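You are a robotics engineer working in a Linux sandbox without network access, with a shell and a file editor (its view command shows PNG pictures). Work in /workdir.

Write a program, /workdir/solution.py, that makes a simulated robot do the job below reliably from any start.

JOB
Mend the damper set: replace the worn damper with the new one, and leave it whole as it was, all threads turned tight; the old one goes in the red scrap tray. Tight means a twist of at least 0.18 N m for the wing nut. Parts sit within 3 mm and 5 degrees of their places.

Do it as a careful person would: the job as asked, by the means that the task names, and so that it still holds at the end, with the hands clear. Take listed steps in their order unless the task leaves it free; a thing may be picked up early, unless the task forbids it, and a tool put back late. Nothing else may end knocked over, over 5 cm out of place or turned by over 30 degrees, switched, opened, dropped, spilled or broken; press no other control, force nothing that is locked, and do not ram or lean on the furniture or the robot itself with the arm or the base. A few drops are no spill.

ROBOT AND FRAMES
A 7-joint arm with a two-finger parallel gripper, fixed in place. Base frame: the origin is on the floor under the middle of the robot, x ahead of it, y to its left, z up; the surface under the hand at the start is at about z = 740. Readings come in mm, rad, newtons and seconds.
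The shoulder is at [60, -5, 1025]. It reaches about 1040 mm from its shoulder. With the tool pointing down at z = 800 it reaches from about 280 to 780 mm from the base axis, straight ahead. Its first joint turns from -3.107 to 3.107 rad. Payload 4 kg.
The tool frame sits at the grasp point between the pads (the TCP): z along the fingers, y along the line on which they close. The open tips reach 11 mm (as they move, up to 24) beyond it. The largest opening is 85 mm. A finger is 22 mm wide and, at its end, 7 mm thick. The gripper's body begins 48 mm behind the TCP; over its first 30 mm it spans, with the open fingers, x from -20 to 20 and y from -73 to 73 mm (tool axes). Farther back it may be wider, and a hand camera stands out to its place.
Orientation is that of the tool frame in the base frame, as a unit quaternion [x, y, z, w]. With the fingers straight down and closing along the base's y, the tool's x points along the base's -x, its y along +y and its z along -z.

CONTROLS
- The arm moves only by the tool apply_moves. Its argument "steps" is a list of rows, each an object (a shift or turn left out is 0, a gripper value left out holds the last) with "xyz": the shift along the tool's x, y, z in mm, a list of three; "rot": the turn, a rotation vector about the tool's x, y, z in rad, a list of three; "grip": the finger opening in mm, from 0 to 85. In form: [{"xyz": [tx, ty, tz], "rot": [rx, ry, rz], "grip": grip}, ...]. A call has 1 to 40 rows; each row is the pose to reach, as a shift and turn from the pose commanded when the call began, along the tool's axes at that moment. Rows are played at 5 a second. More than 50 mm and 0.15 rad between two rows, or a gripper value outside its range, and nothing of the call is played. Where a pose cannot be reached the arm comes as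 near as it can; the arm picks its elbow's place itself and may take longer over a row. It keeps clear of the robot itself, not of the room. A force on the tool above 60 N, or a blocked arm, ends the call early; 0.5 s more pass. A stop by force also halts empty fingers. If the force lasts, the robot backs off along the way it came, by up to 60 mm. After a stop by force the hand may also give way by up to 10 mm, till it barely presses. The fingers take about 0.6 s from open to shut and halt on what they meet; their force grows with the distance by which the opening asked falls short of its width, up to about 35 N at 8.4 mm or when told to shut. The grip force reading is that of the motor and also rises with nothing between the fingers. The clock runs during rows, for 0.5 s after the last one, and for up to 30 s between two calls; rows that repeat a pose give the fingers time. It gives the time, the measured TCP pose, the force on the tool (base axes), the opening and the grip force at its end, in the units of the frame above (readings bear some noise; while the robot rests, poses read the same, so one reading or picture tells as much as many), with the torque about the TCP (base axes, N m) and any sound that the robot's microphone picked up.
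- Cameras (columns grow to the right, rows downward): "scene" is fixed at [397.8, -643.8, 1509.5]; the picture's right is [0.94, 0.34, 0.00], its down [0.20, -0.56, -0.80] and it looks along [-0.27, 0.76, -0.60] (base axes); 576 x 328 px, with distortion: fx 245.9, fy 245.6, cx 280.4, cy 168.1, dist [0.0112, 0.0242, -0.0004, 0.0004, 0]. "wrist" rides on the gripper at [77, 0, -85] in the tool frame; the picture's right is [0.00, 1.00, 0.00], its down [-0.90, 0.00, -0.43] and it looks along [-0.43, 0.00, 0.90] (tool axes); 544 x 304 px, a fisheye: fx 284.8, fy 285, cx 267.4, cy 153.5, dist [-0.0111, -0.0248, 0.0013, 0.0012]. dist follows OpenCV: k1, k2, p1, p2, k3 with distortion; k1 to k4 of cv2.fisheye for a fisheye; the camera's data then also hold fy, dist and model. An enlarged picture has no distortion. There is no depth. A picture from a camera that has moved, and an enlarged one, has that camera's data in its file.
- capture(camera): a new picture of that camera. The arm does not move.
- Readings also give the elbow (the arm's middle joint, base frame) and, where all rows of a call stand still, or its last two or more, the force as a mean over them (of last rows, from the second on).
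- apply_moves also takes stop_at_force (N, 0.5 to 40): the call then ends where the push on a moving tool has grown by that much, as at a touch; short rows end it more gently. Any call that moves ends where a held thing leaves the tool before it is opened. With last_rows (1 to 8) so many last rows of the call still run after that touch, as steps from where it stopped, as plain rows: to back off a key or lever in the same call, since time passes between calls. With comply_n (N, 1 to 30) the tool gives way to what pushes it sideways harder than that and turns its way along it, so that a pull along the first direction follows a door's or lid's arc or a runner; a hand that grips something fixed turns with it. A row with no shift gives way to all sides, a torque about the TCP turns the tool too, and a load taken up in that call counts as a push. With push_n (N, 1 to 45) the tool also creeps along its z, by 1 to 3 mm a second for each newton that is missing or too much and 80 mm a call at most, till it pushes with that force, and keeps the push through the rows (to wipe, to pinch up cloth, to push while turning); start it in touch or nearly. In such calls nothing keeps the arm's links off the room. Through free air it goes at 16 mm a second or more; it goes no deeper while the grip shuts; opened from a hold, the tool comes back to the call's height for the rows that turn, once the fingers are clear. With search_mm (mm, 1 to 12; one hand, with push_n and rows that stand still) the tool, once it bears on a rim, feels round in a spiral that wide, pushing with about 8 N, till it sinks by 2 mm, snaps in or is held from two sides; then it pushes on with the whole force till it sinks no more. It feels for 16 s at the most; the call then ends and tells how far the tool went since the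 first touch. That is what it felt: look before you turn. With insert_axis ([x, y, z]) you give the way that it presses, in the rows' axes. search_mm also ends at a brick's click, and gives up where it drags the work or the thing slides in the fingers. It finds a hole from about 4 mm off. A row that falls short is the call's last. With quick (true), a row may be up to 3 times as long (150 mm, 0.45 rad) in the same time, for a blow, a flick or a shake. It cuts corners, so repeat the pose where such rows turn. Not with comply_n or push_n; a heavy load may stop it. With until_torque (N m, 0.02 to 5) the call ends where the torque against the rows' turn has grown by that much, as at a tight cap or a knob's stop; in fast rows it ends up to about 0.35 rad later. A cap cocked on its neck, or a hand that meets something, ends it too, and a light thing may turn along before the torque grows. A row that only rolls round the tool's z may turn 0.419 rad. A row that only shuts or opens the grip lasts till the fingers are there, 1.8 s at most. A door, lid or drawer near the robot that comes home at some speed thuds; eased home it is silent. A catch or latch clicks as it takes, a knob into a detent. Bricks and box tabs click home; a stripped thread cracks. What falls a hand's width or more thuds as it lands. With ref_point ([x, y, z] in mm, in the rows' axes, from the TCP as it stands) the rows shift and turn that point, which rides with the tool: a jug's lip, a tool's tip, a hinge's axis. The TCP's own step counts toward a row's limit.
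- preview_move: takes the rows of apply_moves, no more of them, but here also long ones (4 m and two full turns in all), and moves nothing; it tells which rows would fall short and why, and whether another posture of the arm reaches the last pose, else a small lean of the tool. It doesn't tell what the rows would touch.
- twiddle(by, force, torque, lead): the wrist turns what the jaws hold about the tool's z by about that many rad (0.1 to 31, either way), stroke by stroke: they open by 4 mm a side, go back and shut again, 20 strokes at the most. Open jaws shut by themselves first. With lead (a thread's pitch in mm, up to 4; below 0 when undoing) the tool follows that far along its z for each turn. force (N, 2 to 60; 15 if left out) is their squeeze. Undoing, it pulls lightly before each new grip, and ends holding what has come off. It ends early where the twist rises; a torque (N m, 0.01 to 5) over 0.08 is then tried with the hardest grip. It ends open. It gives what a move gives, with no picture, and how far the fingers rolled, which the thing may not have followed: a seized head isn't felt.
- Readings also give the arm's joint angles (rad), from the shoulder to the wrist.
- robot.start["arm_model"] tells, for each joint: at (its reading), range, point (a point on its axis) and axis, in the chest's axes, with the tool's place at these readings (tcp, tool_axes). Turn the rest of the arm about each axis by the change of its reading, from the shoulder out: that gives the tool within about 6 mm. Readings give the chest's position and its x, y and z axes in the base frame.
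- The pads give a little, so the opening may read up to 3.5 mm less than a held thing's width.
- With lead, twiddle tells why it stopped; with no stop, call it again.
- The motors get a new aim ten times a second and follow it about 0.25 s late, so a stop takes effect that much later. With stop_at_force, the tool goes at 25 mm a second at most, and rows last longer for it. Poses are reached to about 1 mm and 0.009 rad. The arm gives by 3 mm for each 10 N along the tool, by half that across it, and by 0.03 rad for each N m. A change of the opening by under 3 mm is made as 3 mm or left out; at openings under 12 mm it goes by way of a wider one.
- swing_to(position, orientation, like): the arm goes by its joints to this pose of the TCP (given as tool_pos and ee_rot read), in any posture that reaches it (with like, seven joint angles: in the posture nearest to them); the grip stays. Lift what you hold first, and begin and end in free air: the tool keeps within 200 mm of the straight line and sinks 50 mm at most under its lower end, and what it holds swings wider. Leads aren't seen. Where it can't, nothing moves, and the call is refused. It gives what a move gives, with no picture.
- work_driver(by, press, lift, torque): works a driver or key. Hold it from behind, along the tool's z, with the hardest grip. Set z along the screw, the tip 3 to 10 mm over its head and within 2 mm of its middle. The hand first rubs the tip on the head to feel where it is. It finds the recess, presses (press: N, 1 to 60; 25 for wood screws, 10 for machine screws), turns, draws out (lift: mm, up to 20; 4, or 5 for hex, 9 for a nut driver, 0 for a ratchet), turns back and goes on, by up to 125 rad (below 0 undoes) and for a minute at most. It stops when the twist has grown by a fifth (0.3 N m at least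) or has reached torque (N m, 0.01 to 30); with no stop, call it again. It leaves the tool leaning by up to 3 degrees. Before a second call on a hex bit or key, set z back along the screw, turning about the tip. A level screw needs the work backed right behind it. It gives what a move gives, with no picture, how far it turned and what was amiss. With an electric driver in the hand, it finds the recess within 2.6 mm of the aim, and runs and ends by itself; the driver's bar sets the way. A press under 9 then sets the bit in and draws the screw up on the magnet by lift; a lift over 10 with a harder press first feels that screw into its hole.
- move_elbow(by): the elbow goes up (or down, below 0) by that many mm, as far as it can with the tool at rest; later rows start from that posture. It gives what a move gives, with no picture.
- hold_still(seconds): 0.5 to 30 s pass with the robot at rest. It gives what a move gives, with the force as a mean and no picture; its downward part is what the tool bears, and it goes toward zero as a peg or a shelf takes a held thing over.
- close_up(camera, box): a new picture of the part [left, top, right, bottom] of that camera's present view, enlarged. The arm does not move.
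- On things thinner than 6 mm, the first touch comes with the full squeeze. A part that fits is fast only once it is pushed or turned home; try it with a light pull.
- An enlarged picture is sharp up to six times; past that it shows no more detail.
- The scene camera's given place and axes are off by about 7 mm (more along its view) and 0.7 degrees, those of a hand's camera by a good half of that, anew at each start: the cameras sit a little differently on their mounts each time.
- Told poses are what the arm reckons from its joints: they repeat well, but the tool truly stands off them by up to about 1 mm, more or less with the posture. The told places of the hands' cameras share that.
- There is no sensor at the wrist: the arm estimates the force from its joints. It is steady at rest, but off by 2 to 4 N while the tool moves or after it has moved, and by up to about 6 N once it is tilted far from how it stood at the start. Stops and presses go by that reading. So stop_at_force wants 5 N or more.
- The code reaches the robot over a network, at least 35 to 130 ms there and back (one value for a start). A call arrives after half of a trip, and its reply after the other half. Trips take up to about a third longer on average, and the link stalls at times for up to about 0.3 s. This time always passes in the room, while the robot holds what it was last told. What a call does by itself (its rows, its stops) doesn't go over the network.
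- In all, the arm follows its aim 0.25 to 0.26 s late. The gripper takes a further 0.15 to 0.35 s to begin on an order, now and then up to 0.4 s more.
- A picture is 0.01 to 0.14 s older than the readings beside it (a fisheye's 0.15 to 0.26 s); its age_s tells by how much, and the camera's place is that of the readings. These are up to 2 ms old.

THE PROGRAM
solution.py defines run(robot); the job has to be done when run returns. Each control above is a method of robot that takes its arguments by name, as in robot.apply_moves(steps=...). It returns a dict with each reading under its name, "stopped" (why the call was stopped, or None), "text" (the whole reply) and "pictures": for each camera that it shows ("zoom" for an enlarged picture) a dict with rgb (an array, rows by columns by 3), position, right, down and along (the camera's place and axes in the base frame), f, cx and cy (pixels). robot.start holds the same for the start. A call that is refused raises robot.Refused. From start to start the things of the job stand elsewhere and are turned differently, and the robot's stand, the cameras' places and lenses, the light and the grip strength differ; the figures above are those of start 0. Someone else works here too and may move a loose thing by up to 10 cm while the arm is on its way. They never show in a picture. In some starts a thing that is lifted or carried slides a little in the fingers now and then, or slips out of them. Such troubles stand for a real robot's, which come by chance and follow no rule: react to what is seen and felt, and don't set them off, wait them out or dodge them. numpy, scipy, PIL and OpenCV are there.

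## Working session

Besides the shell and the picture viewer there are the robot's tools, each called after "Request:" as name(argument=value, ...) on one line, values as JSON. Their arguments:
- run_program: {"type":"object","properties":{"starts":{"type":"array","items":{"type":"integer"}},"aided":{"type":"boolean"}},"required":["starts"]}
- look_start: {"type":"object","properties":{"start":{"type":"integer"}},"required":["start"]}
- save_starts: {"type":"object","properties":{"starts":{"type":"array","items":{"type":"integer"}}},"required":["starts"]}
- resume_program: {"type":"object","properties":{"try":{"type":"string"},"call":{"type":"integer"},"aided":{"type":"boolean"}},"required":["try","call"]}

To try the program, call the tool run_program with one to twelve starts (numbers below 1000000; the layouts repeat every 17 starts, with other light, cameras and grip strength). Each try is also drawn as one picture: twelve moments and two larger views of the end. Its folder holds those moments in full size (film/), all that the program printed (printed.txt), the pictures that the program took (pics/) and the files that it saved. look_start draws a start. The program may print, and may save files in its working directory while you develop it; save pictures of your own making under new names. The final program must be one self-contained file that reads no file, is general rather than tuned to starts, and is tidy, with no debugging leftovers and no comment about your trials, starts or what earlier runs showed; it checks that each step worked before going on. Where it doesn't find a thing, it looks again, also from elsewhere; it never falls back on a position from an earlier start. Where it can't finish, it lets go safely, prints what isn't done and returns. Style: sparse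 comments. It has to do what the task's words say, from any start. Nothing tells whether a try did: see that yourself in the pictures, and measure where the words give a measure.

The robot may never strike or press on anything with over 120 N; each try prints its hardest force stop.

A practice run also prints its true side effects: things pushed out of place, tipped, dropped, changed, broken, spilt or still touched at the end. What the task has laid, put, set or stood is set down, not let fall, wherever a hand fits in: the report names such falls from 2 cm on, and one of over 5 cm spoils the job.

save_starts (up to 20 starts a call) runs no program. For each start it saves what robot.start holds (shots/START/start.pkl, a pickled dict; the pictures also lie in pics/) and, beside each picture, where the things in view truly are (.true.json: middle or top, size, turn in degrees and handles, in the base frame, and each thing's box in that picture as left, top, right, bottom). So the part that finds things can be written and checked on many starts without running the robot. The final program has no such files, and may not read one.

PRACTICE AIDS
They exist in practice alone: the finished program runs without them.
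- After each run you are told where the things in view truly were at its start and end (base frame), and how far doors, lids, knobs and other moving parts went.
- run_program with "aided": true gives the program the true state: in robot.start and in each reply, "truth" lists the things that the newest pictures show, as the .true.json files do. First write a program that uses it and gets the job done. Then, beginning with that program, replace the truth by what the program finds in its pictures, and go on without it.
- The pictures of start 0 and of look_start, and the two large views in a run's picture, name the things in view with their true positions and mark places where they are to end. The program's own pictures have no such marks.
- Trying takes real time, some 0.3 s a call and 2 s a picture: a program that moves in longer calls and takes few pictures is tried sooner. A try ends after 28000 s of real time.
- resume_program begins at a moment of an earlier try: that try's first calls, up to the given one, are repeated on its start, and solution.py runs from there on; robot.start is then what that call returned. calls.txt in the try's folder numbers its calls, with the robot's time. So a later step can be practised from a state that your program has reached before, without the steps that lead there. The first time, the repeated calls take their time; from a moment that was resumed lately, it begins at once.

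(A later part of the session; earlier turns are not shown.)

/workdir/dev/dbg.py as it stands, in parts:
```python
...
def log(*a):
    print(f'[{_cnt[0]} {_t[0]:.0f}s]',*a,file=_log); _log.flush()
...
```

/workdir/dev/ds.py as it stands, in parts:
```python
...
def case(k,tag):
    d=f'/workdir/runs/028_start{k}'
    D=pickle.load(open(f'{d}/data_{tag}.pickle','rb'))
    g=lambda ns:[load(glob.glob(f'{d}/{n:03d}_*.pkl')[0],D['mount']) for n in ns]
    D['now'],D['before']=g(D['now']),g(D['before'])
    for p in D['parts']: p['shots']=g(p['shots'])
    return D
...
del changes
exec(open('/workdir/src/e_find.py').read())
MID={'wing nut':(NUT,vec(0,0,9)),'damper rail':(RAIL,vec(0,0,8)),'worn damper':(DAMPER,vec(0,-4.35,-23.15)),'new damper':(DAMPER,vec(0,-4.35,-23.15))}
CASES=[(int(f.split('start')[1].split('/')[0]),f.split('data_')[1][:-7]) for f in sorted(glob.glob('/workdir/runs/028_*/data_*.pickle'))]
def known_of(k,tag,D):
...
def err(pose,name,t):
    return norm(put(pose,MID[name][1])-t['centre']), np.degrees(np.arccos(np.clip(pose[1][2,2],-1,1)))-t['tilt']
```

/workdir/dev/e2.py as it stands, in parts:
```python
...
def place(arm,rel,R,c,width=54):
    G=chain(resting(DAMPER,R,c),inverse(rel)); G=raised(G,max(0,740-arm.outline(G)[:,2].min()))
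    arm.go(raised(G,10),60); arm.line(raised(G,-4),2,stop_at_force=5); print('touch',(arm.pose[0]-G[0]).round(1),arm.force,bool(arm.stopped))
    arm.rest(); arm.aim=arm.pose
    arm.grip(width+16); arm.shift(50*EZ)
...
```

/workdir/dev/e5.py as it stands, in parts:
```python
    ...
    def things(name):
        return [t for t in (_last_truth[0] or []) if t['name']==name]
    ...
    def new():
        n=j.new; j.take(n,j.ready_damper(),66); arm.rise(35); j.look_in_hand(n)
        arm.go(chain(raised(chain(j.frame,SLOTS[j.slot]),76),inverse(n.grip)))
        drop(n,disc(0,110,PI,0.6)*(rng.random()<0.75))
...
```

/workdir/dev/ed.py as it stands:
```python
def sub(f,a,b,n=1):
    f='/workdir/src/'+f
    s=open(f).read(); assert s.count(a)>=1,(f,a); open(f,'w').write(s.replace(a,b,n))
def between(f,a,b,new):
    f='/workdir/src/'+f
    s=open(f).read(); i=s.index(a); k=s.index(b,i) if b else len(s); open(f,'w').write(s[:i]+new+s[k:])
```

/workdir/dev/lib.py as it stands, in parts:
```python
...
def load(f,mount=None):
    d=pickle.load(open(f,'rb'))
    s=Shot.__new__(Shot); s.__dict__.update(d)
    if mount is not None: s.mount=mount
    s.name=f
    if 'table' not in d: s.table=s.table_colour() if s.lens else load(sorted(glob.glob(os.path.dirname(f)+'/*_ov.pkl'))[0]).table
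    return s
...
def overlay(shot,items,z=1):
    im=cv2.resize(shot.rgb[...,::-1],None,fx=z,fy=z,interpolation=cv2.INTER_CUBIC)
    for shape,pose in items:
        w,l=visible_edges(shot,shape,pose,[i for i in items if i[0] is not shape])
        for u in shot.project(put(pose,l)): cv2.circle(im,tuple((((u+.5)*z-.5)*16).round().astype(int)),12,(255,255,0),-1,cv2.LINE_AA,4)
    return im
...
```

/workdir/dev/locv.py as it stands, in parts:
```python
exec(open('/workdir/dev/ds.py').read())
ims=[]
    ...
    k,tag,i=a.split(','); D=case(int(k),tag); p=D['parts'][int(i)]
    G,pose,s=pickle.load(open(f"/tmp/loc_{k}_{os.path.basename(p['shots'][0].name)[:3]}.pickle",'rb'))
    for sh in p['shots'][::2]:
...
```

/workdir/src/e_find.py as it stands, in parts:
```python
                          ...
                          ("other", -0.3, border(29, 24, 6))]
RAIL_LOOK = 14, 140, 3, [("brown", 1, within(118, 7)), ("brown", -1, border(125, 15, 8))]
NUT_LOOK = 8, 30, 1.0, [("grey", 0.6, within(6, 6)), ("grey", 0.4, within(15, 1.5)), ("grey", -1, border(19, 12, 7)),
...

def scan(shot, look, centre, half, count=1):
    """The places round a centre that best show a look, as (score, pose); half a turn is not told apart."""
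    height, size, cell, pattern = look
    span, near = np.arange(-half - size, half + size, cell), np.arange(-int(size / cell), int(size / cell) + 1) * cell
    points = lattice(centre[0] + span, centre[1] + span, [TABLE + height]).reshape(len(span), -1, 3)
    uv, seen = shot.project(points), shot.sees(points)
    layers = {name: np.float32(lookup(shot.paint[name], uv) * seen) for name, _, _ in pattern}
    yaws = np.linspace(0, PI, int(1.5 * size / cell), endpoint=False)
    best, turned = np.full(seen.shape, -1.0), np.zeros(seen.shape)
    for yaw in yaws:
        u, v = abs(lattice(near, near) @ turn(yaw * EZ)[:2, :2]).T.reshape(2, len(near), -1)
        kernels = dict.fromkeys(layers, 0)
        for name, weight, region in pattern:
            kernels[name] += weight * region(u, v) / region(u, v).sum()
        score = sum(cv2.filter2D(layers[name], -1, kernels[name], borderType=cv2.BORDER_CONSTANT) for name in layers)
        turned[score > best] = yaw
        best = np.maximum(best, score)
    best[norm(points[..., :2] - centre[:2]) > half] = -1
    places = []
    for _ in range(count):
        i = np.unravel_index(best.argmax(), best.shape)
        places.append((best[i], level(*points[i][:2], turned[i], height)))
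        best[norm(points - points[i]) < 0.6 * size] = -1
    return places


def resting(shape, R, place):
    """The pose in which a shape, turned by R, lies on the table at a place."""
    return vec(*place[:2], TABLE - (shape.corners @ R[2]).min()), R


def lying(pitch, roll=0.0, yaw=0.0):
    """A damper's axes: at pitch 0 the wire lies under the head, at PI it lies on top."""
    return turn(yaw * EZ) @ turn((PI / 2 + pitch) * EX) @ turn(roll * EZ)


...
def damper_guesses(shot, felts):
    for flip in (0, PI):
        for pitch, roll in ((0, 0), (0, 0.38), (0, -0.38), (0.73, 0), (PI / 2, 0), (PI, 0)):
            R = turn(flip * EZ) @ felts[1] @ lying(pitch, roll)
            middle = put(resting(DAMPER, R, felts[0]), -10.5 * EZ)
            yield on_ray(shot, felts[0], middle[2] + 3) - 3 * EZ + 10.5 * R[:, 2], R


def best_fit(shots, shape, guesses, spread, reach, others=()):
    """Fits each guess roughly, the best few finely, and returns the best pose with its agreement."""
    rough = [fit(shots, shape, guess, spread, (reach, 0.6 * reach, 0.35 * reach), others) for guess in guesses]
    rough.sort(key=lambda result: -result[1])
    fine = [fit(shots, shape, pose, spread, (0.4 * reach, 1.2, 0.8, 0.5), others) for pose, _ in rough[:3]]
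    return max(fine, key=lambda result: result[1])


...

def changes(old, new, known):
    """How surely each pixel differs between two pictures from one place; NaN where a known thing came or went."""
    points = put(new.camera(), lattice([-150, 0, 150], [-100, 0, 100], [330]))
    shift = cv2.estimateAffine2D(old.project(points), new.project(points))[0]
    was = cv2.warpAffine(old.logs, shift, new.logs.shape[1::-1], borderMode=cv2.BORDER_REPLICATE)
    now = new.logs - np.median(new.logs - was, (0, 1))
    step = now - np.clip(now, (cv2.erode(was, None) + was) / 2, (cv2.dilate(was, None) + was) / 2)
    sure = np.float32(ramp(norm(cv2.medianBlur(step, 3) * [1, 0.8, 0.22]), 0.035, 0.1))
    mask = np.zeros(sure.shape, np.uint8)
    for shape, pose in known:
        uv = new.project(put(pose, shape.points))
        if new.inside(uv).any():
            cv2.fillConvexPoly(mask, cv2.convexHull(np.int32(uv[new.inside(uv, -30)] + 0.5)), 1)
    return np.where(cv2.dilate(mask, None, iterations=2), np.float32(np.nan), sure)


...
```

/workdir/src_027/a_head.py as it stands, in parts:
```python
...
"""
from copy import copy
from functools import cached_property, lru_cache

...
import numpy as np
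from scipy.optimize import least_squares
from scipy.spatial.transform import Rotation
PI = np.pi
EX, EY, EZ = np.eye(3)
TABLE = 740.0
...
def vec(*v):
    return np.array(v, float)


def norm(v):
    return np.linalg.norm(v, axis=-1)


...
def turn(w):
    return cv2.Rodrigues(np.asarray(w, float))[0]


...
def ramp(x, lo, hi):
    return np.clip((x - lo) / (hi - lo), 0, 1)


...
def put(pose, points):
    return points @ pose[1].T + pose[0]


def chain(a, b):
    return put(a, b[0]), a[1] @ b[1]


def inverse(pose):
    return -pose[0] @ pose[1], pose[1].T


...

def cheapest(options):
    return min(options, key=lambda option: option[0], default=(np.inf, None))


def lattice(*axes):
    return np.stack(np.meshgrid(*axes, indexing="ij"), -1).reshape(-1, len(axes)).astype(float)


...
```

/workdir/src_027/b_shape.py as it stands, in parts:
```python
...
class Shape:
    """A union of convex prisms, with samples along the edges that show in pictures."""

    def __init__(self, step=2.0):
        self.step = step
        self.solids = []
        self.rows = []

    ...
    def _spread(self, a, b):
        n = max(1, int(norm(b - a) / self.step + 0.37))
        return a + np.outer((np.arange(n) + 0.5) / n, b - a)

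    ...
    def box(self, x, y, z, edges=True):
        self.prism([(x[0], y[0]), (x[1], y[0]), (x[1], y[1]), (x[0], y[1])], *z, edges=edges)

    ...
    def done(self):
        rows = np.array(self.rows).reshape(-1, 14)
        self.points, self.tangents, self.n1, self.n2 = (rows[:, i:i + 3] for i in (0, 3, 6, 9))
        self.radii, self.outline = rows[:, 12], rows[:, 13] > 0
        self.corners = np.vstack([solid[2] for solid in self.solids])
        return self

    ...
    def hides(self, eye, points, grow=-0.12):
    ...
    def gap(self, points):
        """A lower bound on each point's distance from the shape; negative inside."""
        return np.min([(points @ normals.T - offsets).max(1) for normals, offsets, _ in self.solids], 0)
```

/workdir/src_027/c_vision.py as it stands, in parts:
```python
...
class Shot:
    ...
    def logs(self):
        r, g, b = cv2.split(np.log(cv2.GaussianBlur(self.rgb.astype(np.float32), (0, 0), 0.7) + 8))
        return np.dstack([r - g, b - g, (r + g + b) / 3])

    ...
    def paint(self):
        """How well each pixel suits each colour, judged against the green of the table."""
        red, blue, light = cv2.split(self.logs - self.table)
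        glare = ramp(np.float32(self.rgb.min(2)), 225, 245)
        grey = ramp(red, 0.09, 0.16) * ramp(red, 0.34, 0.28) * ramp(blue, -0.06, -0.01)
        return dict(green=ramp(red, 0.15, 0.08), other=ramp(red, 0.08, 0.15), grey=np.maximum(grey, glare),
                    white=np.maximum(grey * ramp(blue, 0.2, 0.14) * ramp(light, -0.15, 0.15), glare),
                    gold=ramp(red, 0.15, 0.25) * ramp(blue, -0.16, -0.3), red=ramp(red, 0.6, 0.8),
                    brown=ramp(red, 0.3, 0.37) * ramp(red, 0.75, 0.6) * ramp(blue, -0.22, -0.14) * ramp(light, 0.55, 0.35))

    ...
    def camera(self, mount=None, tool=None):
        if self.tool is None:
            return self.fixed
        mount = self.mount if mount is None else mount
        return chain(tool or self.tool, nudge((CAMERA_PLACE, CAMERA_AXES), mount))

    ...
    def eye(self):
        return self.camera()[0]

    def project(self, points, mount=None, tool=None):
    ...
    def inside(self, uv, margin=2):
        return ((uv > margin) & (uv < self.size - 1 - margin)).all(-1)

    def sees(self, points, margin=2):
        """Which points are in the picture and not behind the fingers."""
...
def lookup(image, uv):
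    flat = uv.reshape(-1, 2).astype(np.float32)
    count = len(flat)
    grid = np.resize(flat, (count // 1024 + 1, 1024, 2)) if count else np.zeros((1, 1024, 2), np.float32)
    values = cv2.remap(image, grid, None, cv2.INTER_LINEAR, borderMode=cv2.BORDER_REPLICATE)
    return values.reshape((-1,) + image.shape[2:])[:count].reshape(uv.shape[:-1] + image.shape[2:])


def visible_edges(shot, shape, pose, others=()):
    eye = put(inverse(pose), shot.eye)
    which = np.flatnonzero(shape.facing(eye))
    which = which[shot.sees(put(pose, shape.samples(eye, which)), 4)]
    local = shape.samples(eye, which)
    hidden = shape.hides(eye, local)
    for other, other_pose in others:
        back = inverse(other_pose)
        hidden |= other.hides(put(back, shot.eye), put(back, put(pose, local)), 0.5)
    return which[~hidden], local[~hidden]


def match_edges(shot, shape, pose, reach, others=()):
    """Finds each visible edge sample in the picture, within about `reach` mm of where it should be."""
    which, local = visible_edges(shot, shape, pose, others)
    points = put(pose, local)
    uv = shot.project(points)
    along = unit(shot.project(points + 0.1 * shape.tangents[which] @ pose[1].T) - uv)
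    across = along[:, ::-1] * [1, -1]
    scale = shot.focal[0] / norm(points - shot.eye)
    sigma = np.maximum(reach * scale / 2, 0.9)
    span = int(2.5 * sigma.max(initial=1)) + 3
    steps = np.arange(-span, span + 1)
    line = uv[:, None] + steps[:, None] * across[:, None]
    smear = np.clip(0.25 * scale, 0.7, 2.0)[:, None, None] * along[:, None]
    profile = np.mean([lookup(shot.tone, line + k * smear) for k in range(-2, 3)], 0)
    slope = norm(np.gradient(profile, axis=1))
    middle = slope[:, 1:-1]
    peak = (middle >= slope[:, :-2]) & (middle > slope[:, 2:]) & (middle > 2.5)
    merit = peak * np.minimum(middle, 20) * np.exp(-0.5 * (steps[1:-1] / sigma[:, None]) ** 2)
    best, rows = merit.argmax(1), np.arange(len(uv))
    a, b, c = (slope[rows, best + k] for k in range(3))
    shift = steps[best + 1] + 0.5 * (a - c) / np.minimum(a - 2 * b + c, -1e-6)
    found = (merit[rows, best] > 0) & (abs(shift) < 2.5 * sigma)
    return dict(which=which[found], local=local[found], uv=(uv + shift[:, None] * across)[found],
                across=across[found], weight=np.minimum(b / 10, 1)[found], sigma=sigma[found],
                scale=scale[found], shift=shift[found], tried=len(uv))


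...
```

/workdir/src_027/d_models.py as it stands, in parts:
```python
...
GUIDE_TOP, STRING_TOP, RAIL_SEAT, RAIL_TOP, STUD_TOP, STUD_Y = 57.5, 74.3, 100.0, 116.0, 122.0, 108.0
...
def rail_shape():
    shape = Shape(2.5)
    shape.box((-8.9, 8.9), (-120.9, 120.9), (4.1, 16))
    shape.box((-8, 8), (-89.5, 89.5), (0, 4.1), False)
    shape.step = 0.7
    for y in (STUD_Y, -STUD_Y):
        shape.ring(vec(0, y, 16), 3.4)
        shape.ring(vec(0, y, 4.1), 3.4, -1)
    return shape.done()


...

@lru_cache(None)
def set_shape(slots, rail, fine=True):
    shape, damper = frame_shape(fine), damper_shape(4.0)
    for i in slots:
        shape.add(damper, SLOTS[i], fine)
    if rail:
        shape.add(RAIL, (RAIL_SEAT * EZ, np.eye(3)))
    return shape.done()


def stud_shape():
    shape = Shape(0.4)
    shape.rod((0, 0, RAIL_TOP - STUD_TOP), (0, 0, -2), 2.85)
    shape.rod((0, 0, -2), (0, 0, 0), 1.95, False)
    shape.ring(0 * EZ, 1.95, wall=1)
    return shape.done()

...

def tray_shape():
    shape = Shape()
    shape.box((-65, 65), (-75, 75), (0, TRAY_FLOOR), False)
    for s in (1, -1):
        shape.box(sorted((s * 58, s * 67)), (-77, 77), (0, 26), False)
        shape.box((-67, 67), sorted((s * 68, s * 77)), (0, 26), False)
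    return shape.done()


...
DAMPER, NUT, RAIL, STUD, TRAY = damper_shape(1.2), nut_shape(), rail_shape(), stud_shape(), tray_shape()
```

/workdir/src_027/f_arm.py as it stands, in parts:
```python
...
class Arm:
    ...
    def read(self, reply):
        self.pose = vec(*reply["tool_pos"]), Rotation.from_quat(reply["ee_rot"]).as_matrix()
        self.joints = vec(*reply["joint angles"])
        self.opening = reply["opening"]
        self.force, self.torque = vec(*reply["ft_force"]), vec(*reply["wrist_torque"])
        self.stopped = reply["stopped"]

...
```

View /workdir/pics/a.png

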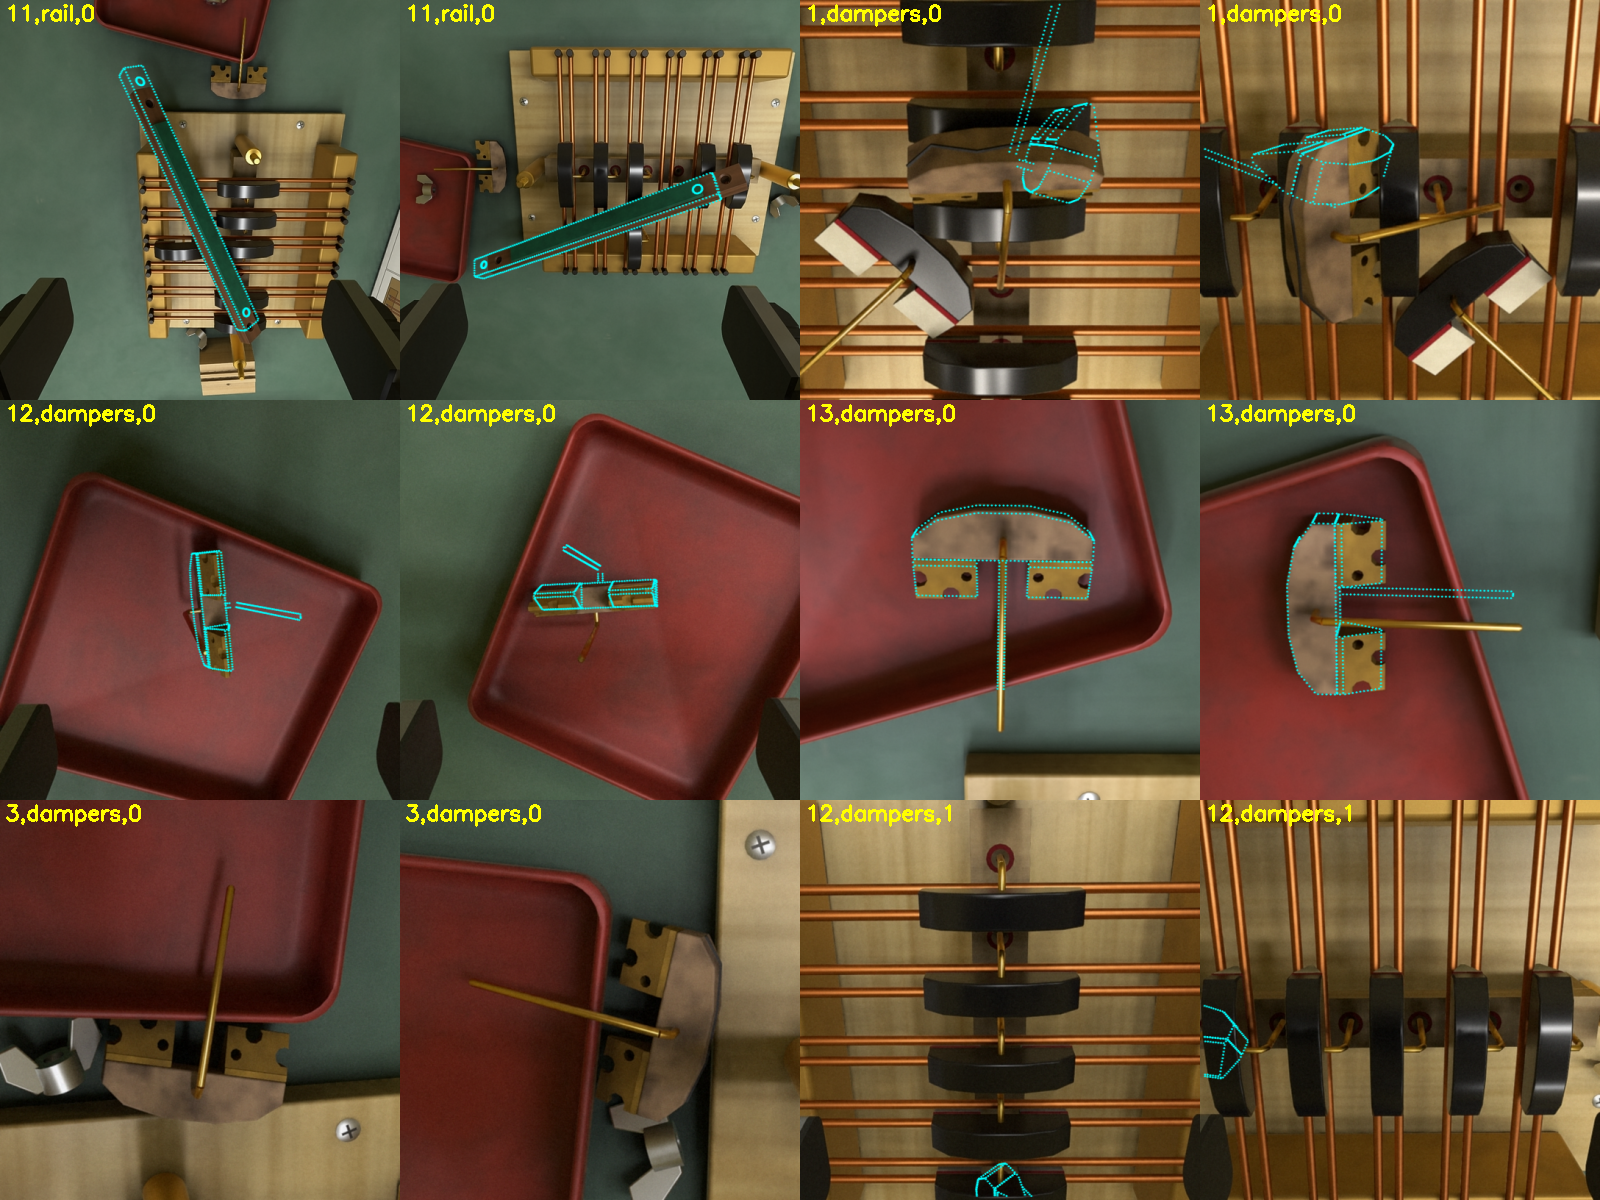

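```bash
cd /workdir && cat > /tmp/p.py <<'E'
exec(open('/workdir/dev/ed.py').read())
sub('a_head.py','from functools import cached_property, lru_cache','from contextlib import suppress\nfrom functools import cached_property, lru_cache, partial')
sub('a_head.py','from contextlib import suppress\n','')
sub('a_head.py','from copy import copy\n','from contextlib import suppress\nfrom copy import copy\n')
sub('a_head.py','from scipy.optimize','from scipy import ndimage\nfrom scipy.optimize')
sub('a_head.py','def cheapest(','''def swivel(pose, point, w):
    """The pose turned by w, in its own axes, about one of its points."""
    return chain(pose, (point - turn(w) @ point, turn(w)))


def cheapest(''')
sub('b_shape.py','''    def __init__(self, step=2.0):
        self.step = step''','''    def __init__(self, step=2.0, most=100):
        self.step, self.most = step, most''')
sub('b_shape.py','n = max(1, int(norm(b - a) / self.step + 0.37))','n = np.clip(int(norm(b - a) / self.step + 0.37), 1, self.most)')
sub('b_shape.py','''        return np.min([(points @ normals.T - offsets).max(1) for normals, offsets, _ in self.solids], 0)
''','''        return np.min([(points @ normals.T - offsets).max(1) for normals, offsets, _ in self.solids], 0)

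    def scatter(self, nearest, farthest):
        """Random points within that range of distances from the shape."""
        points = np.random.default_rng(0).uniform(self.corners.min(0) - 7, self.corners.max(0) + 7, (20000, 3))
        gap = self.gap(points)
        return points[(gap > nearest) & (gap < farthest)]

    @cached_property
    def body(self):
        return self.scatter(-np.inf, 0)

    @cached_property
    def middle(self):
        return self.body.mean(0)

    @cached_property
    def radius(self):
        return norm(self.corners - self.middle).max()
''')
sub('c_vision.py','''    hidden = shape.hides(eye, local)
    for other''','''    hidden = shape.hides(eye, local)
    bare_count = (~hidden).sum()
    for other''')
sub('c_vision.py','return which[~hidden], local[~hidden]','return which[~hidden], local[~hidden], max((~hidden).sum(), 0.4 * bare_count)')
sub('c_vision.py','''def visible_edges(shot, shape, pose, others=()):
''','''def visible_edges(shot, shape, pose, others=()):
    """The edge samples in sight, and how many to judge by, so that a pose buried in other things cannot score."""
''')
sub('c_vision.py','which, local = visible_edges(shot','which, local, tried = visible_edges(shot')
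sub('c_vision.py','tried=len(uv))','tried=tried)')
sub('c_vision.py','bare_count','in_the_open',9)
sub('c_vision.py','''red=ramp(red, 0.6, 0.8),
                    brown=ramp(red, 0.3, 0.37) * ramp(red, 0.75, 0.6) * ramp(blue, -0.22, -0.14) * ramp(light, 0.55, 0.35))''','''red=ramp(red, 0.6, 0.8),
                    felt=ramp(red, -0.15, -0.35))''')
sub('c_vision.py','''        grey = ramp(red, 0.09, 0.16) * ramp(red, 0.34, 0.28) * ramp(blue, -0.06, -0.01)
        return dict(green=ramp(red, 0.15, 0.08), other=ramp(red, 0.08, 0.15), grey=np.maximum(grey, glare),
''','''        grey = ramp(red, 0.09, 0.16) * ramp(red, 0.34, 0.28) * ramp(blue, -0.06, -0.01)
        return dict(green=ramp(abs(red), 0.15, 0.08), other=ramp(abs(red), 0.08, 0.15),
''')
sub('d_models.py','''    shape = Shape(2.5)
    shape.box((-8.9''','''    shape = Shape(1.2, 18)
    shape.box((-8.9''')
between('d_models.py','@lru_cache(None)\ndef bulk_shape','def tray_shape','''@lru_cache(None)
def bulk_shape(rail):
    """Bounds of the whole set as seen from above, for keeping the hand off it."""
    boxes = [((-103, 103), (-135, 135), 12.3), ((-91, 91), (-75, 83), STRING_TOP), ((-11, 11), (-100, 100), GUIDE_TOP),
             ((-27, 27), (-84, 83), 96)]
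    for s in (1, -1):
        boxes += [((78 * s, 100 * s), (-104, 104), 68), ((91 * s, 97 * s), (-76, 84), 79),
                  ((-7, 7), (101 * s, 115 * s), 104), ((-4, 4), (104 * s, 112 * s), STUD_TOP)]
        boxes += [((-9, 9), (0, 121 * s), RAIL_TOP), ((-16, 16), (92 * s, 124 * s), 134)] if rail else []
    shape = Shape()
    for x, y, top in boxes:
        shape.box(sorted(x), sorted(y), (0, top), False)
    return shape.done()


''')
between('e_find.py','RAIL_LOOK =','\n\ndef scan','')
between('e_find.py','def resting(','def lying','''def resting(shape, R, place):
    """The pose in which a shape, turned by R, lies with its middle over a place."""
    corners = shape.corners @ R.T
    low, high = corners.min(0), corners.max(0)
    return place - vec(*(low + high)[:2] / 2, low[2]), R


''')
sub('e_find.py','middle = put(resting(DAMPER, R, felts[0]), -10.5 * EZ)','middle = put(resting(DAMPER, R, TABLE * EZ), -10.5 * EZ)')
between('e_find.py','def changes(',None,'''def covered(shot, things):
    """The pixels on and round the (shape, pose) things."""
    mask = np.zeros(shot.rgb.shape[:2], np.uint8)
    for shape, pose in things:
        uv = shot.project(put(pose, shape.points))
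        if shot.inside(uv).any():
            cv2.fillConvexPoly(mask, cv2.convexHull(np.int32(uv[shot.inside(uv, -30)] + 0.5)), 1)
    return cv2.dilate(mask, None, iterations=2) > 0


def changes(old, new, gone, present):
    """How surely each pixel shows something new, by two pictures from one place; NaN where there is no telling."""
    points = put(new.camera(), lattice([-150, 0, 150], [-100, 0, 100], [330]))
    shift = cv2.estimateAffine2D(old.project(points), new.project(points))[0]
    was = cv2.warpAffine(old.logs, shift, new.logs.shape[1::-1], borderMode=cv2.BORDER_REPLICATE)
    now = new.logs - np.median(new.logs - was, (0, 1))
    step = now - np.clip(now, (cv2.erode(was, None) + was) / 2, (cv2.dilate(was, None) + was) / 2)
    sure = ramp(norm(cv2.medianBlur(step, 3) * [1, 0.8, 0.22]), 0.035, 0.1)
    sure[covered(new, [thing for thing in gone if on_table(*thing)])] = 1
    sure[covered(new, [thing for thing in gone if not on_table(*thing)] + present)] = np.nan
    return np.float32(np.where(new.paint["green"] > 0.9, 0, sure))


def on_table(shape, pose):
    return put(pose, shape.corners)[:, 2].min() < TABLE + 3.2


def presence(views, blocker, points):
    """How surely something new stands at each point, by the (shot, changes) views that have it in sight."""
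    votes = np.array([np.where(shot.inside(uv := shot.project(points)), lookup(image, uv), np.nan) for shot, image in views])
    likely, back = np.nansum(votes, 0) > 0.8, inverse(blocker[1])
    for row, (shot, _) in zip(votes, views):
        hidden = ~shot.sees(points[likely]) | blocker[0].hides(put(back, shot.eye), put(back, points[likely]))
        row[likely] = np.where(hidden, np.nan, row[likely])
    return np.nansum(votes, 0) / (np.isfinite(votes).sum(0) + 0.6) * likely


def lumps(shape, sense, bench, last):
    """The middles of the new lumps on the bench; those that suit the shape's size and its last place come first."""
    axes = np.arange(-400, 220, 4.0), np.arange(-480, 480, 4.0), np.arange(3, 140, 4.0)
    cells = put(bench, lattice(*axes))
    volume = np.concatenate([sense(part) for part in np.array_split(cells, 6)])
    labels = ndimage.label(volume.reshape([len(axis) for axis in axes]) > 0.64)[0].ravel()
    sizes, size = np.bincount(labels), np.prod(np.ptp(shape.corners, axis=0)) * len(shape.body) / 20000 / 32
    middles = [(i, cells[labels == i].mean(0)) for i in np.argsort(-sizes[1:])[:12] + 1]
    middles.sort(key=lambda lump: abs(np.log(sizes[lump[0]] / size)) + norm((lump[1] - last)[:2]) / 120)
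    return [middle for _, middle in middles[:5]]


def likely_poses(shape, sense, centre, count=60):
    """Poses near a centre in which the shape fills what is new and little else, the best first, and the best merit."""
    rng = np.random.default_rng(0)
    cell, half = 1.2 + shape.radius / 50, 1.4 * shape.radius + 22
    axes = [np.arange(c - half, c + half, cell) for c in centre[:2]] + [np.arange(TABLE, TABLE + 170, cell)]
    cells = lattice(*axes)
    volume = sense(cells)
    grid = np.pad(volume.reshape([len(axis) for axis in axes]), 1)
    probes = np.vstack([shape.body[:80], rng.choice(shape.points, 40), shape.scatter(3.5, 7)[:90]]) - shape.middle

    def merit(p, turned):
        points = p[:, None] + probes @ turned.inv().as_matrix()
        values = grid[tuple(np.int32(np.clip((points - cells[0]) / cell + 1.5, 0, np.array(grid.shape) - 1)).T)]
        return values[:120].mean(0) - 0.6 * values[120:].mean(0) - ramp(norm((p - centre)[:, :2]), 0.4 * half, half)

    odds = volume ** 6 * np.exp(-(norm((cells - centre)[:, :2]) / shape.radius) ** 2) + 1e-12
    p, turned = cells[rng.choice(len(cells), 1500, p=odds / odds.sum())], Rotation.random(1500, random_state=1)
    best = merit(p, turned)
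    for size in np.geomspace(1, 0.1, 140):
        steps = size * rng.normal(size=(2, len(p), 3)) * rng.random((2, len(p), 1)) ** 2
        q, tried = p + 0.5 * shape.radius * steps[0], Rotation.from_rotvec(0.8 * steps[1]) * turned
        better = (score := merit(q, tried)) > best
        p[better], turned[better], best[better] = q[better], tried[better], score[better]
    kept = []
    for i in np.argsort(-best):
        if len(kept) < count and all(norm(p[i] - p[k]) > 5 or (turned[i].inv() * turned[k]).magnitude() > 0.4 for k in kept):
            kept.append(i)
    return [(p[i] - turned[i].apply(shape.middle), turned[i].as_matrix()) for i in kept], best.max()


def any_fit(shots, shape, guesses, others):
    """Fits a shape that may lie any way up, and tries the poses that look much like the best one."""
    spread = np.r_[4, 4, 4, np.full(3, 6 / shape.radius)]
    long, across = np.eye(3)[np.argsort(-shape.body.std(0))[:2]]
    best = best_fit(shots, shape, guesses, spread, 5, others)
    for _ in range(3):
        twins = [swivel(swivel(best[0], shape.middle, roll * long), shape.middle, flip * across)
                 for roll, flip in lattice(np.arange(12) * PI / 6, [0, PI])]
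        twins += [chain(best[0], (shift * long, np.eye(3))) for shift in np.linspace(-0.3, 0.3, 13) * shape.radius]
        last, best = best, max(best, best_fit(shots, shape, twins, spread, 5, others), key=lambda result: result[1])
        if best[1] < last[1] + 0.03:
            break
    return best


''')
E
python /tmp/p.py && sed -i 's/w,l=visible_edges/w,l,_=visible_edges/' dev/lib.py && cat > dev/loc.py <<'E'
exec(open('/workdir/dev/ds.py').read())
for k,tag in CASES[int(sys.argv[1])::2]:
    if len(sys.argv)>2 and tag not in sys.argv[2:]: continue
    D=case(k,tag); known=known_of(k,tag,D); fr=D['frame']
    j=pickle.load(open(glob.glob(f'/workdir/runs/028_start{k}/state_prepare*')[0],'rb'))
    slots=tuple(range(6)) if tag=='nuts' else (0,1,3,4,5)
    views=[(n,changes(o,n,known,[])) for o,n in zip(D['before'],D['now'])]
    blocker=(set_shape(slots,tag=='nuts',False),fr)
    sense=partial(presence,views,blocker)
    for p in D['parts']:
        shape=MID[p['name']][0]; t0=time.time()
        L=lumps(shape,sense,j['bench'],p['last'][0]); dist=[round(norm(l-p['truth']['centre'])) for l in L]; t2=time.time()
        G,m=likely_poses(shape,sense,L[np.argmin(dist)]); t1=time.time()
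        pose,s=any_fit(p['shots'],shape,G,[blocker])
        print(k,p['name'],dist,f'merit {m:.2f} first',np.round(err(G[0],p['name'],p['truth'])),f'fit {s:.2f}',np.round(err(pose,p['name'],p['truth'])),f'{t2-t0:.0f} {t1-t2:.0f} {time.time()-t1:.0f}s',flush=True)
        pickle.dump((G,pose,s),open(f"/tmp/loc_{k}_{os.path.basename(p['shots'][0].name)[:3]}.pickle",'wb'))
E
export OMP_NUM_THREADS=1 OPENBLAS_NUM_THREADS=1; (timeout 570 python dev/loc.py 0 > /tmp/o0.txt 2>&1 & timeout 570 python dev/loc.py 1 > /tmp/o1.txt 2>&1; wait); cat /tmp/o0.txt /tmp/o1.txt | sort -k2,3 -s
```

```text
0 damper rail [207, 174, 74, 78, 216] merit 0.56 first [ 4. 52.] fit 0.90 [1. 0.] 7 10 6s
11 damper rail [140, 204, 82, 212, 34] merit 0.42 first [ 87. -26.] fit 0.75 [ 1. -0.] 4 7 9s
13 damper rail [103, 19, 195, 178, 58] merit 0.65 first [  3. 168.] fit 0.96 [1. 2.] 5 8 5s
2 damper rail [116, 122, 9, 163, 179] merit 0.69 first [ 3. 11.] fit 0.82 [ 1. -1.] 5 8 5s
6 damper rail [161, 244, 22, 69, 183] merit 0.59 first [ 8. 52.] fit 0.83 [  4. 178.] 5 9 5s
1 damper rail [159, 222, 66, 59, 113] merit 0.55 first [   4. -132.] fit 0.65 [ 1. -0.] 5 8 5s
12 damper rail [24, 356, 203, 79, 106] merit 0.58 first [6. 9.] fit 0.86 [  5. 180.] 5 7 5s
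3 damper rail [193, 36, 79, 92, 132] merit 0.57 first [   6. -155.] fit 0.74 [ 1. -2.] 6 8 5s
0 new damper [195, 73, 198, 95, 55] merit 0.67 first [ 3. 12.] fit 0.80 [1. 1.] 6 16 12s
11 new damper [22, 57, 170, 53, 75] merit 0.67 first [3. 2.] fit 0.78 [ 2. -1.] 5 14 10s
13 new damper [103, 71, 90, 47, 189] merit 0.64 first [  5. -15.] fit 0.64 [ 2. -1.] 5 14 11s
2 new damper [125, 155, 286, 106, 55] merit 0.57 first [12. -3.] fit 0.73 [ 2. -2.] 5 15 15s
6 new damper [13, 109, 240, 204, 241] merit 0.75 first [ 15. -17.] fit 0.66 [ 1. -1.] 5 9 9s
1 new damper [86, 145, 85, 173, 95] merit 0.41 first [60. 53.] fit 0.49 [89. 12.] 7 12 13s
12 new damper [128, 54, 74, 109, 84] merit 0.40 first [74. 59.] fit 0.31 [41. 61.] 4 6 7s
3 new damper [171, 149, 33, 69, 63] merit 0.55 first [  8. -67.] fit 0.67 [ 2. -1.] 5 13 15s
1 wing nut [4, 24, 160, 272, 298] merit 0.70 first [4. 8.] fit 0.76 [1. 1.] 4 6 8s
1 wing nut [5, 152, 153, 153, 283] merit 0.73 first [2. 7.] fit 0.62 [0. 1.] 3 8 8s
12 wing nut [1, 167, 294, 191, 213] merit 0.69 first [ 4. 21.] fit 0.74 [1. 0.] 3 5 8s
12 wing nut [15, 122, 2, 139, 158] merit 0.69 first [ 1. 17.] fit 0.74 [1. 1.] 3 4 8s
3 wing nut [3, 191, 121, 157, 255] merit 0.73 first [2. 9.] fit 0.72 [1. 0.] 3 6 8s
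3 wing nut [5, 106, 140, 168, 254] merit 0.64 first [ 3. 31.] fit 0.74 [1. 1.] 3 5 7s
0 wing nut [139, 6, 121, 222, 291] merit 0.75 first [ 4. 35.] fit 0.68 [1. 1.] 4 5 8s
0 wing nut [5, 111, 184, 291, 248] merit 0.75 first [ 2. -9.] fit 0.80 [1. 1.] 3 4 8s
11 wing nut [15, 6, 17, 116, 136] merit 0.70 first [4. 3.] fit 0.71 [1. 0.] 4 6 9s
11 wing nut [35, 251, 281, 4, 251] merit 0.70 first [6. 9.] fit 0.83 [1. 1.] 4 5 8s
13 wing nut [4, 27, 69, 72, 76] merit 0.73 first [ 3. 13.] fit 0.75 [1. 0.] 3 4 8s
13 wing nut [3, 192, 173, 222, 247] merit 0.69 first [2. 7.] fit 0.79 [1. 0.] 3 3 8s
15 wing nut [10, 359, 319, 142, 186] merit 0.69 first [3. 1.] fit 0.74 [1. 1.] 4 4 8s
15 wing nut [51, 32, 6, 37, 171] merit 0.65 first [1. 7.] fit 0.69 [1. 1.] 4 7 8s
2 wing nut [14, 4, 21, 24, 75] merit 0.67 first [ 4. 13.] fit 0.74 [1. 0.] 4 6 8s
2 wing nut [2, 118, 174, 25, 323] merit 0.65 first [ 1. -6.] fit 0.90 [ 1. -0.] 4 5 8s
6 wing nut [292, 5, 265, 272, 448] merit 0.68 first [ 5. 10.] fit 0.77 [1. 1.] 3 3 8s
6 wing nut [17, 5, 116, 162, 135] merit 0.71 first [4. 4.] fit 0.72 [2. 0.] 3 4 8s
0 worn damper [100, 149, 172, 20, 350] merit 0.69 first [ 16. -24.] fit 0.67 [ 1. -0.] 6 8 10s
11 worn damper [154, 60, 185, 124, 99] merit 0.58 first [44. -3.] fit 0.23 [81. 28.] 6 5 9s
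13 worn damper [92, 165, 189, 144, 12] merit 0.69 first [ 24. -22.] fit 0.63 [ 1. -1.] 5 6 13s
2 worn damper [224, 110, 139, 60, 163] merit 0.38 first [33. 58.] fit 0.27 [74. 13.] 5 10 8s
6 worn damper [281, 282, 274, 292, 271] merit 0.42 first [260.  37.] fit 0.00 [260.  37.] 5 6 3s
1 worn damper [27, 124, 56, 108, 80] merit 0.57 first [35. 19.] fit 0.27 [49. 34.] 5 13 11s
12 worn damper [183, 223, 249, 278, 447] merit 0.38 first [163. -69.] fit 0.00 [163. -69.] 4 4 3s
3 worn damper [144, 119, 114, 139, 278] merit 0.62 first [136.  49.] fit 0.40 [133. -14.] 5 13 3s
```

```bash
cd /workdir && ls && wc -l src/*.py && cat src/a_head.py src/b_shape.py
```

```text
build.sh
dev
pics
runs
shots
solution.py
src
src_027
start0
summ.py
   97 src/a_head.py
  115 src/b_shape.py
  202 src/c_vision.py
  146 src/d_models.py
  202 src/e_find.py
  258 src/f_arm.py
  287 src/g_bench.py
  144 src/h_damper.py
  336 src/i_job.py
 1787 total
"""Replaces the worn damper of the damper set.

Lengths are in mm, angles in rad. A pose is a pair (position, rotation matrix).
"""
from contextlib import suppress
from copy import copy
from functools import cached_property, lru_cache, partial

import cv2
import numpy as np
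from scipy import ndimage
from scipy.optimize import least_squares
from scipy.spatial.transform import Rotation

PI = np.pi
EX, EY, EZ = np.eye(3)
TABLE = 740.0


class Trouble(Exception):
    """A step that cannot be finished."""


def vec(*v):
    return np.array(v, float)


def norm(v):
    return np.linalg.norm(v, axis=-1)


def unit(v):
    return v / np.maximum(norm(v), 1e-9)[..., None]


def turn(w):
    return cv2.Rodrigues(np.asarray(w, float))[0]


def rotvec(R):
    return Rotation.from_matrix(R).as_rotvec()


def wrap(a, period=2 * PI):
    return (a + period / 2) % period - period / 2


def ramp(x, lo, hi):
    return np.clip((x - lo) / (hi - lo), 0, 1)


def heading(v):
    return float(np.arctan2(v[1], v[0]))


def put(pose, points):
    return points @ pose[1].T + pose[0]


def chain(a, b):
    return put(a, b[0]), a[1] @ b[1]


def inverse(pose):
    return -pose[0] @ pose[1], pose[1].T


def nudge(pose, x):
    return pose[0] + x[:3], turn(x[3:6]) @ pose[1]


def raised(pose, dz):
    return pose[0] + dz * EZ, pose[1]


def level(x, y, yaw=0.0, height=0.0):
    return vec(x, y, TABLE + height), turn(yaw * EZ)


def swivel(pose, point, w):
    """The pose turned by w, in its own axes, about one of its points."""
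    return chain(pose, (point - turn(w) @ point, turn(w)))


def cheapest(options):
    return min(options, key=lambda option: option[0], default=(np.inf, None))


def lattice(*axes):
    return np.stack(np.meshgrid(*axes, indexing="ij"), -1).reshape(-1, len(axes)).astype(float)


def pointing(yaw, tilt=0.0):
    """Tool axes with the camera on the side `yaw`; a tilt swings the fingers that way and lifts the camera."""
    return turn(yaw * EZ) @ turn(-tilt * EY) @ np.diag([1.0, -1.0, -1.0])


# ---------------------------------------------------------------- shapes

class Shape:
    """A union of convex prisms, with samples along the edges that show in pictures."""

    def __init__(self, step=2.0, most=100):
        self.step, self.most = step, most
        self.solids = []
        self.rows = []

    def _edge(self, points, tangent, n1, n2, radius=0.0, outline=False):
        for p, t in zip(points, np.broadcast_to(tangent, points.shape)):
            self.rows.append(np.r_[p, t, n1, n2, radius, outline])

    def _spread(self, a, b):
        n = np.clip(int(norm(b - a) / self.step + 0.37), 1, self.most)
        return a + np.outer((np.arange(n) + 0.5) / n, b - a)

    def prism(self, polygon, lo, hi, axes=np.eye(3), origin=0.0, edges=True, rounded=()):
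        """A counter-clockwise polygon in the first two axes, drawn out along the third."""
        polygon = np.array(polygon, float)
        low, high = (np.c_[polygon, np.full(len(polygon), w)] @ axes + origin for w in (lo, hi))
        side = unit(np.roll(polygon, -1, 0) - polygon)
        out = np.c_[side[:, 1], -side[:, 0], 0 * side[:, 0]] @ axes
        normals = np.vstack([out, -axes[2], axes[2]])
        offsets = (normals * np.vstack([low, low[0], high[0]])).sum(1)
        self.solids.append((normals, offsets, np.vstack([low, high])))
        for i in range(len(polygon) if edges else 0):
            j = (i + 1) % len(polygon)
            for ring, cap in ((low, -axes[2]), (high, axes[2])):
                self._edge(self._spread(ring[i], ring[j]), unit(ring[j] - ring[i]), out[i], cap)
            self._edge(self._spread(low[i], high[i]), axes[2], out[i - 1], out[i], outline=i in rounded)

    def box(self, x, y, z, edges=True):
        self.prism([(x[0], y[0]), (x[1], y[0]), (x[1], y[1]), (x[0], y[1])], *z, edges=edges)

    def rod(self, a, b, radius, edges=True):
        a, b = vec(*a), vec(*b)
        w = unit(b - a)
        u = unit(np.cross(w, np.eye(3)[np.argmin(abs(w))]))
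        angles = np.arange(10) * PI / 5
        circle = radius * np.c_[np.cos(angles), np.sin(angles)]
        self.prism(circle, 0, norm(b - a), np.array([u, np.cross(w, u), w]), a, edges=False)
        for r in (radius, -radius) if edges else ():
            self._edge(self._spread(a, b), w, 0 * w, 0 * w, r)

    def ring(self, centre, radius, facing=1, wall=0):
        """A level circle; wall is +1 for the rim of a rod, -1 for the rim of a hole."""
        for a in np.linspace(0, 2 * PI, max(16, int(2 * PI * radius / self.step + 0.37)), endpoint=False):
            out = vec(np.cos(a), np.sin(a), 0)
            self._edge((centre + radius * out)[None], np.cross(EZ, out), facing * EZ, out if wall > 0 else facing * EZ)

    def mark(self, a, b):
        """A short edge that shows from every side."""
        for point in (a, (a + b) / 2, b):
            self._edge(point[None], unit(b - a), 0 * a, 0 * a, 1e-3)

    def add(self, other, pose, edges=True):
        p, R = pose
        for normals, offsets, corners in other.solids:
            self.solids.append((normals @ R.T, offsets + normals @ R.T @ p, put(pose, corners)))
        for row in other.rows if edges else ():
            self.rows.append(np.r_[put(pose, row[:3]), (row[3:12].reshape(3, 3) @ R.T).ravel(), row[12:]])
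        return self

    def done(self):
        rows = np.array(self.rows).reshape(-1, 14)
        self.points, self.tangents, self.n1, self.n2 = (rows[:, i:i + 3] for i in (0, 3, 6, 9))
        self.radii, self.outline = rows[:, 12], rows[:, 13] > 0
        self.corners = np.vstack([solid[2] for solid in self.solids])
        return self

    def samples(self, eye, which=slice(None)):
        points = self.points[which]
        return points + self.radii[which, None] * unit(np.cross(self.tangents[which], points - eye))

    def facing(self, eye):
        view = unit(eye - self.points)
        a, b = (view * self.n1).sum(1), (view * self.n2).sum(1)
        crease = np.where(self.outline, a * b < 0, np.maximum(a, b) > 0.06)
        return np.where(self.radii != 0, abs((view * self.tangents).sum(1)) < 0.97, crease)

    def hides(self, eye, points, grow=-0.12):
        hidden = np.zeros(len(points), bool)
        rays = points - eye
        for normals, offsets, _ in self.solids:
            rate = rays @ normals.T
            t = (offsets + grow - normals @ eye) / np.where(abs(rate) < 1e-9, 1e-9, rate)
            inward = rate <= -1e-9
            hidden |= np.where(inward, t, 0).max(1) < np.where(inward, 1, t).min(1).clip(None, 1)
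        return hidden

    def gap(self, points):
        """A lower bound on each point's distance from the shape; negative inside."""
        return np.min([(points @ normals.T - offsets).max(1) for normals, offsets, _ in self.solids], 0)

    def scatter(self, nearest, farthest):
        """Random points within that range of distances from the shape."""
        points = np.random.default_rng(0).uniform(self.corners.min(0) - 7, self.corners.max(0) + 7, (20000, 3))
        gap = self.gap(points)
        return points[(gap > nearest) & (gap < farthest)]

    @cached_property
    def body(self):
        return self.scatter(-np.inf, 0)

    @cached_property
    def middle(self):
        return self.body.mean(0)

    @cached_property
    def radius(self):
        return norm(self.corners - self.middle).max()
```

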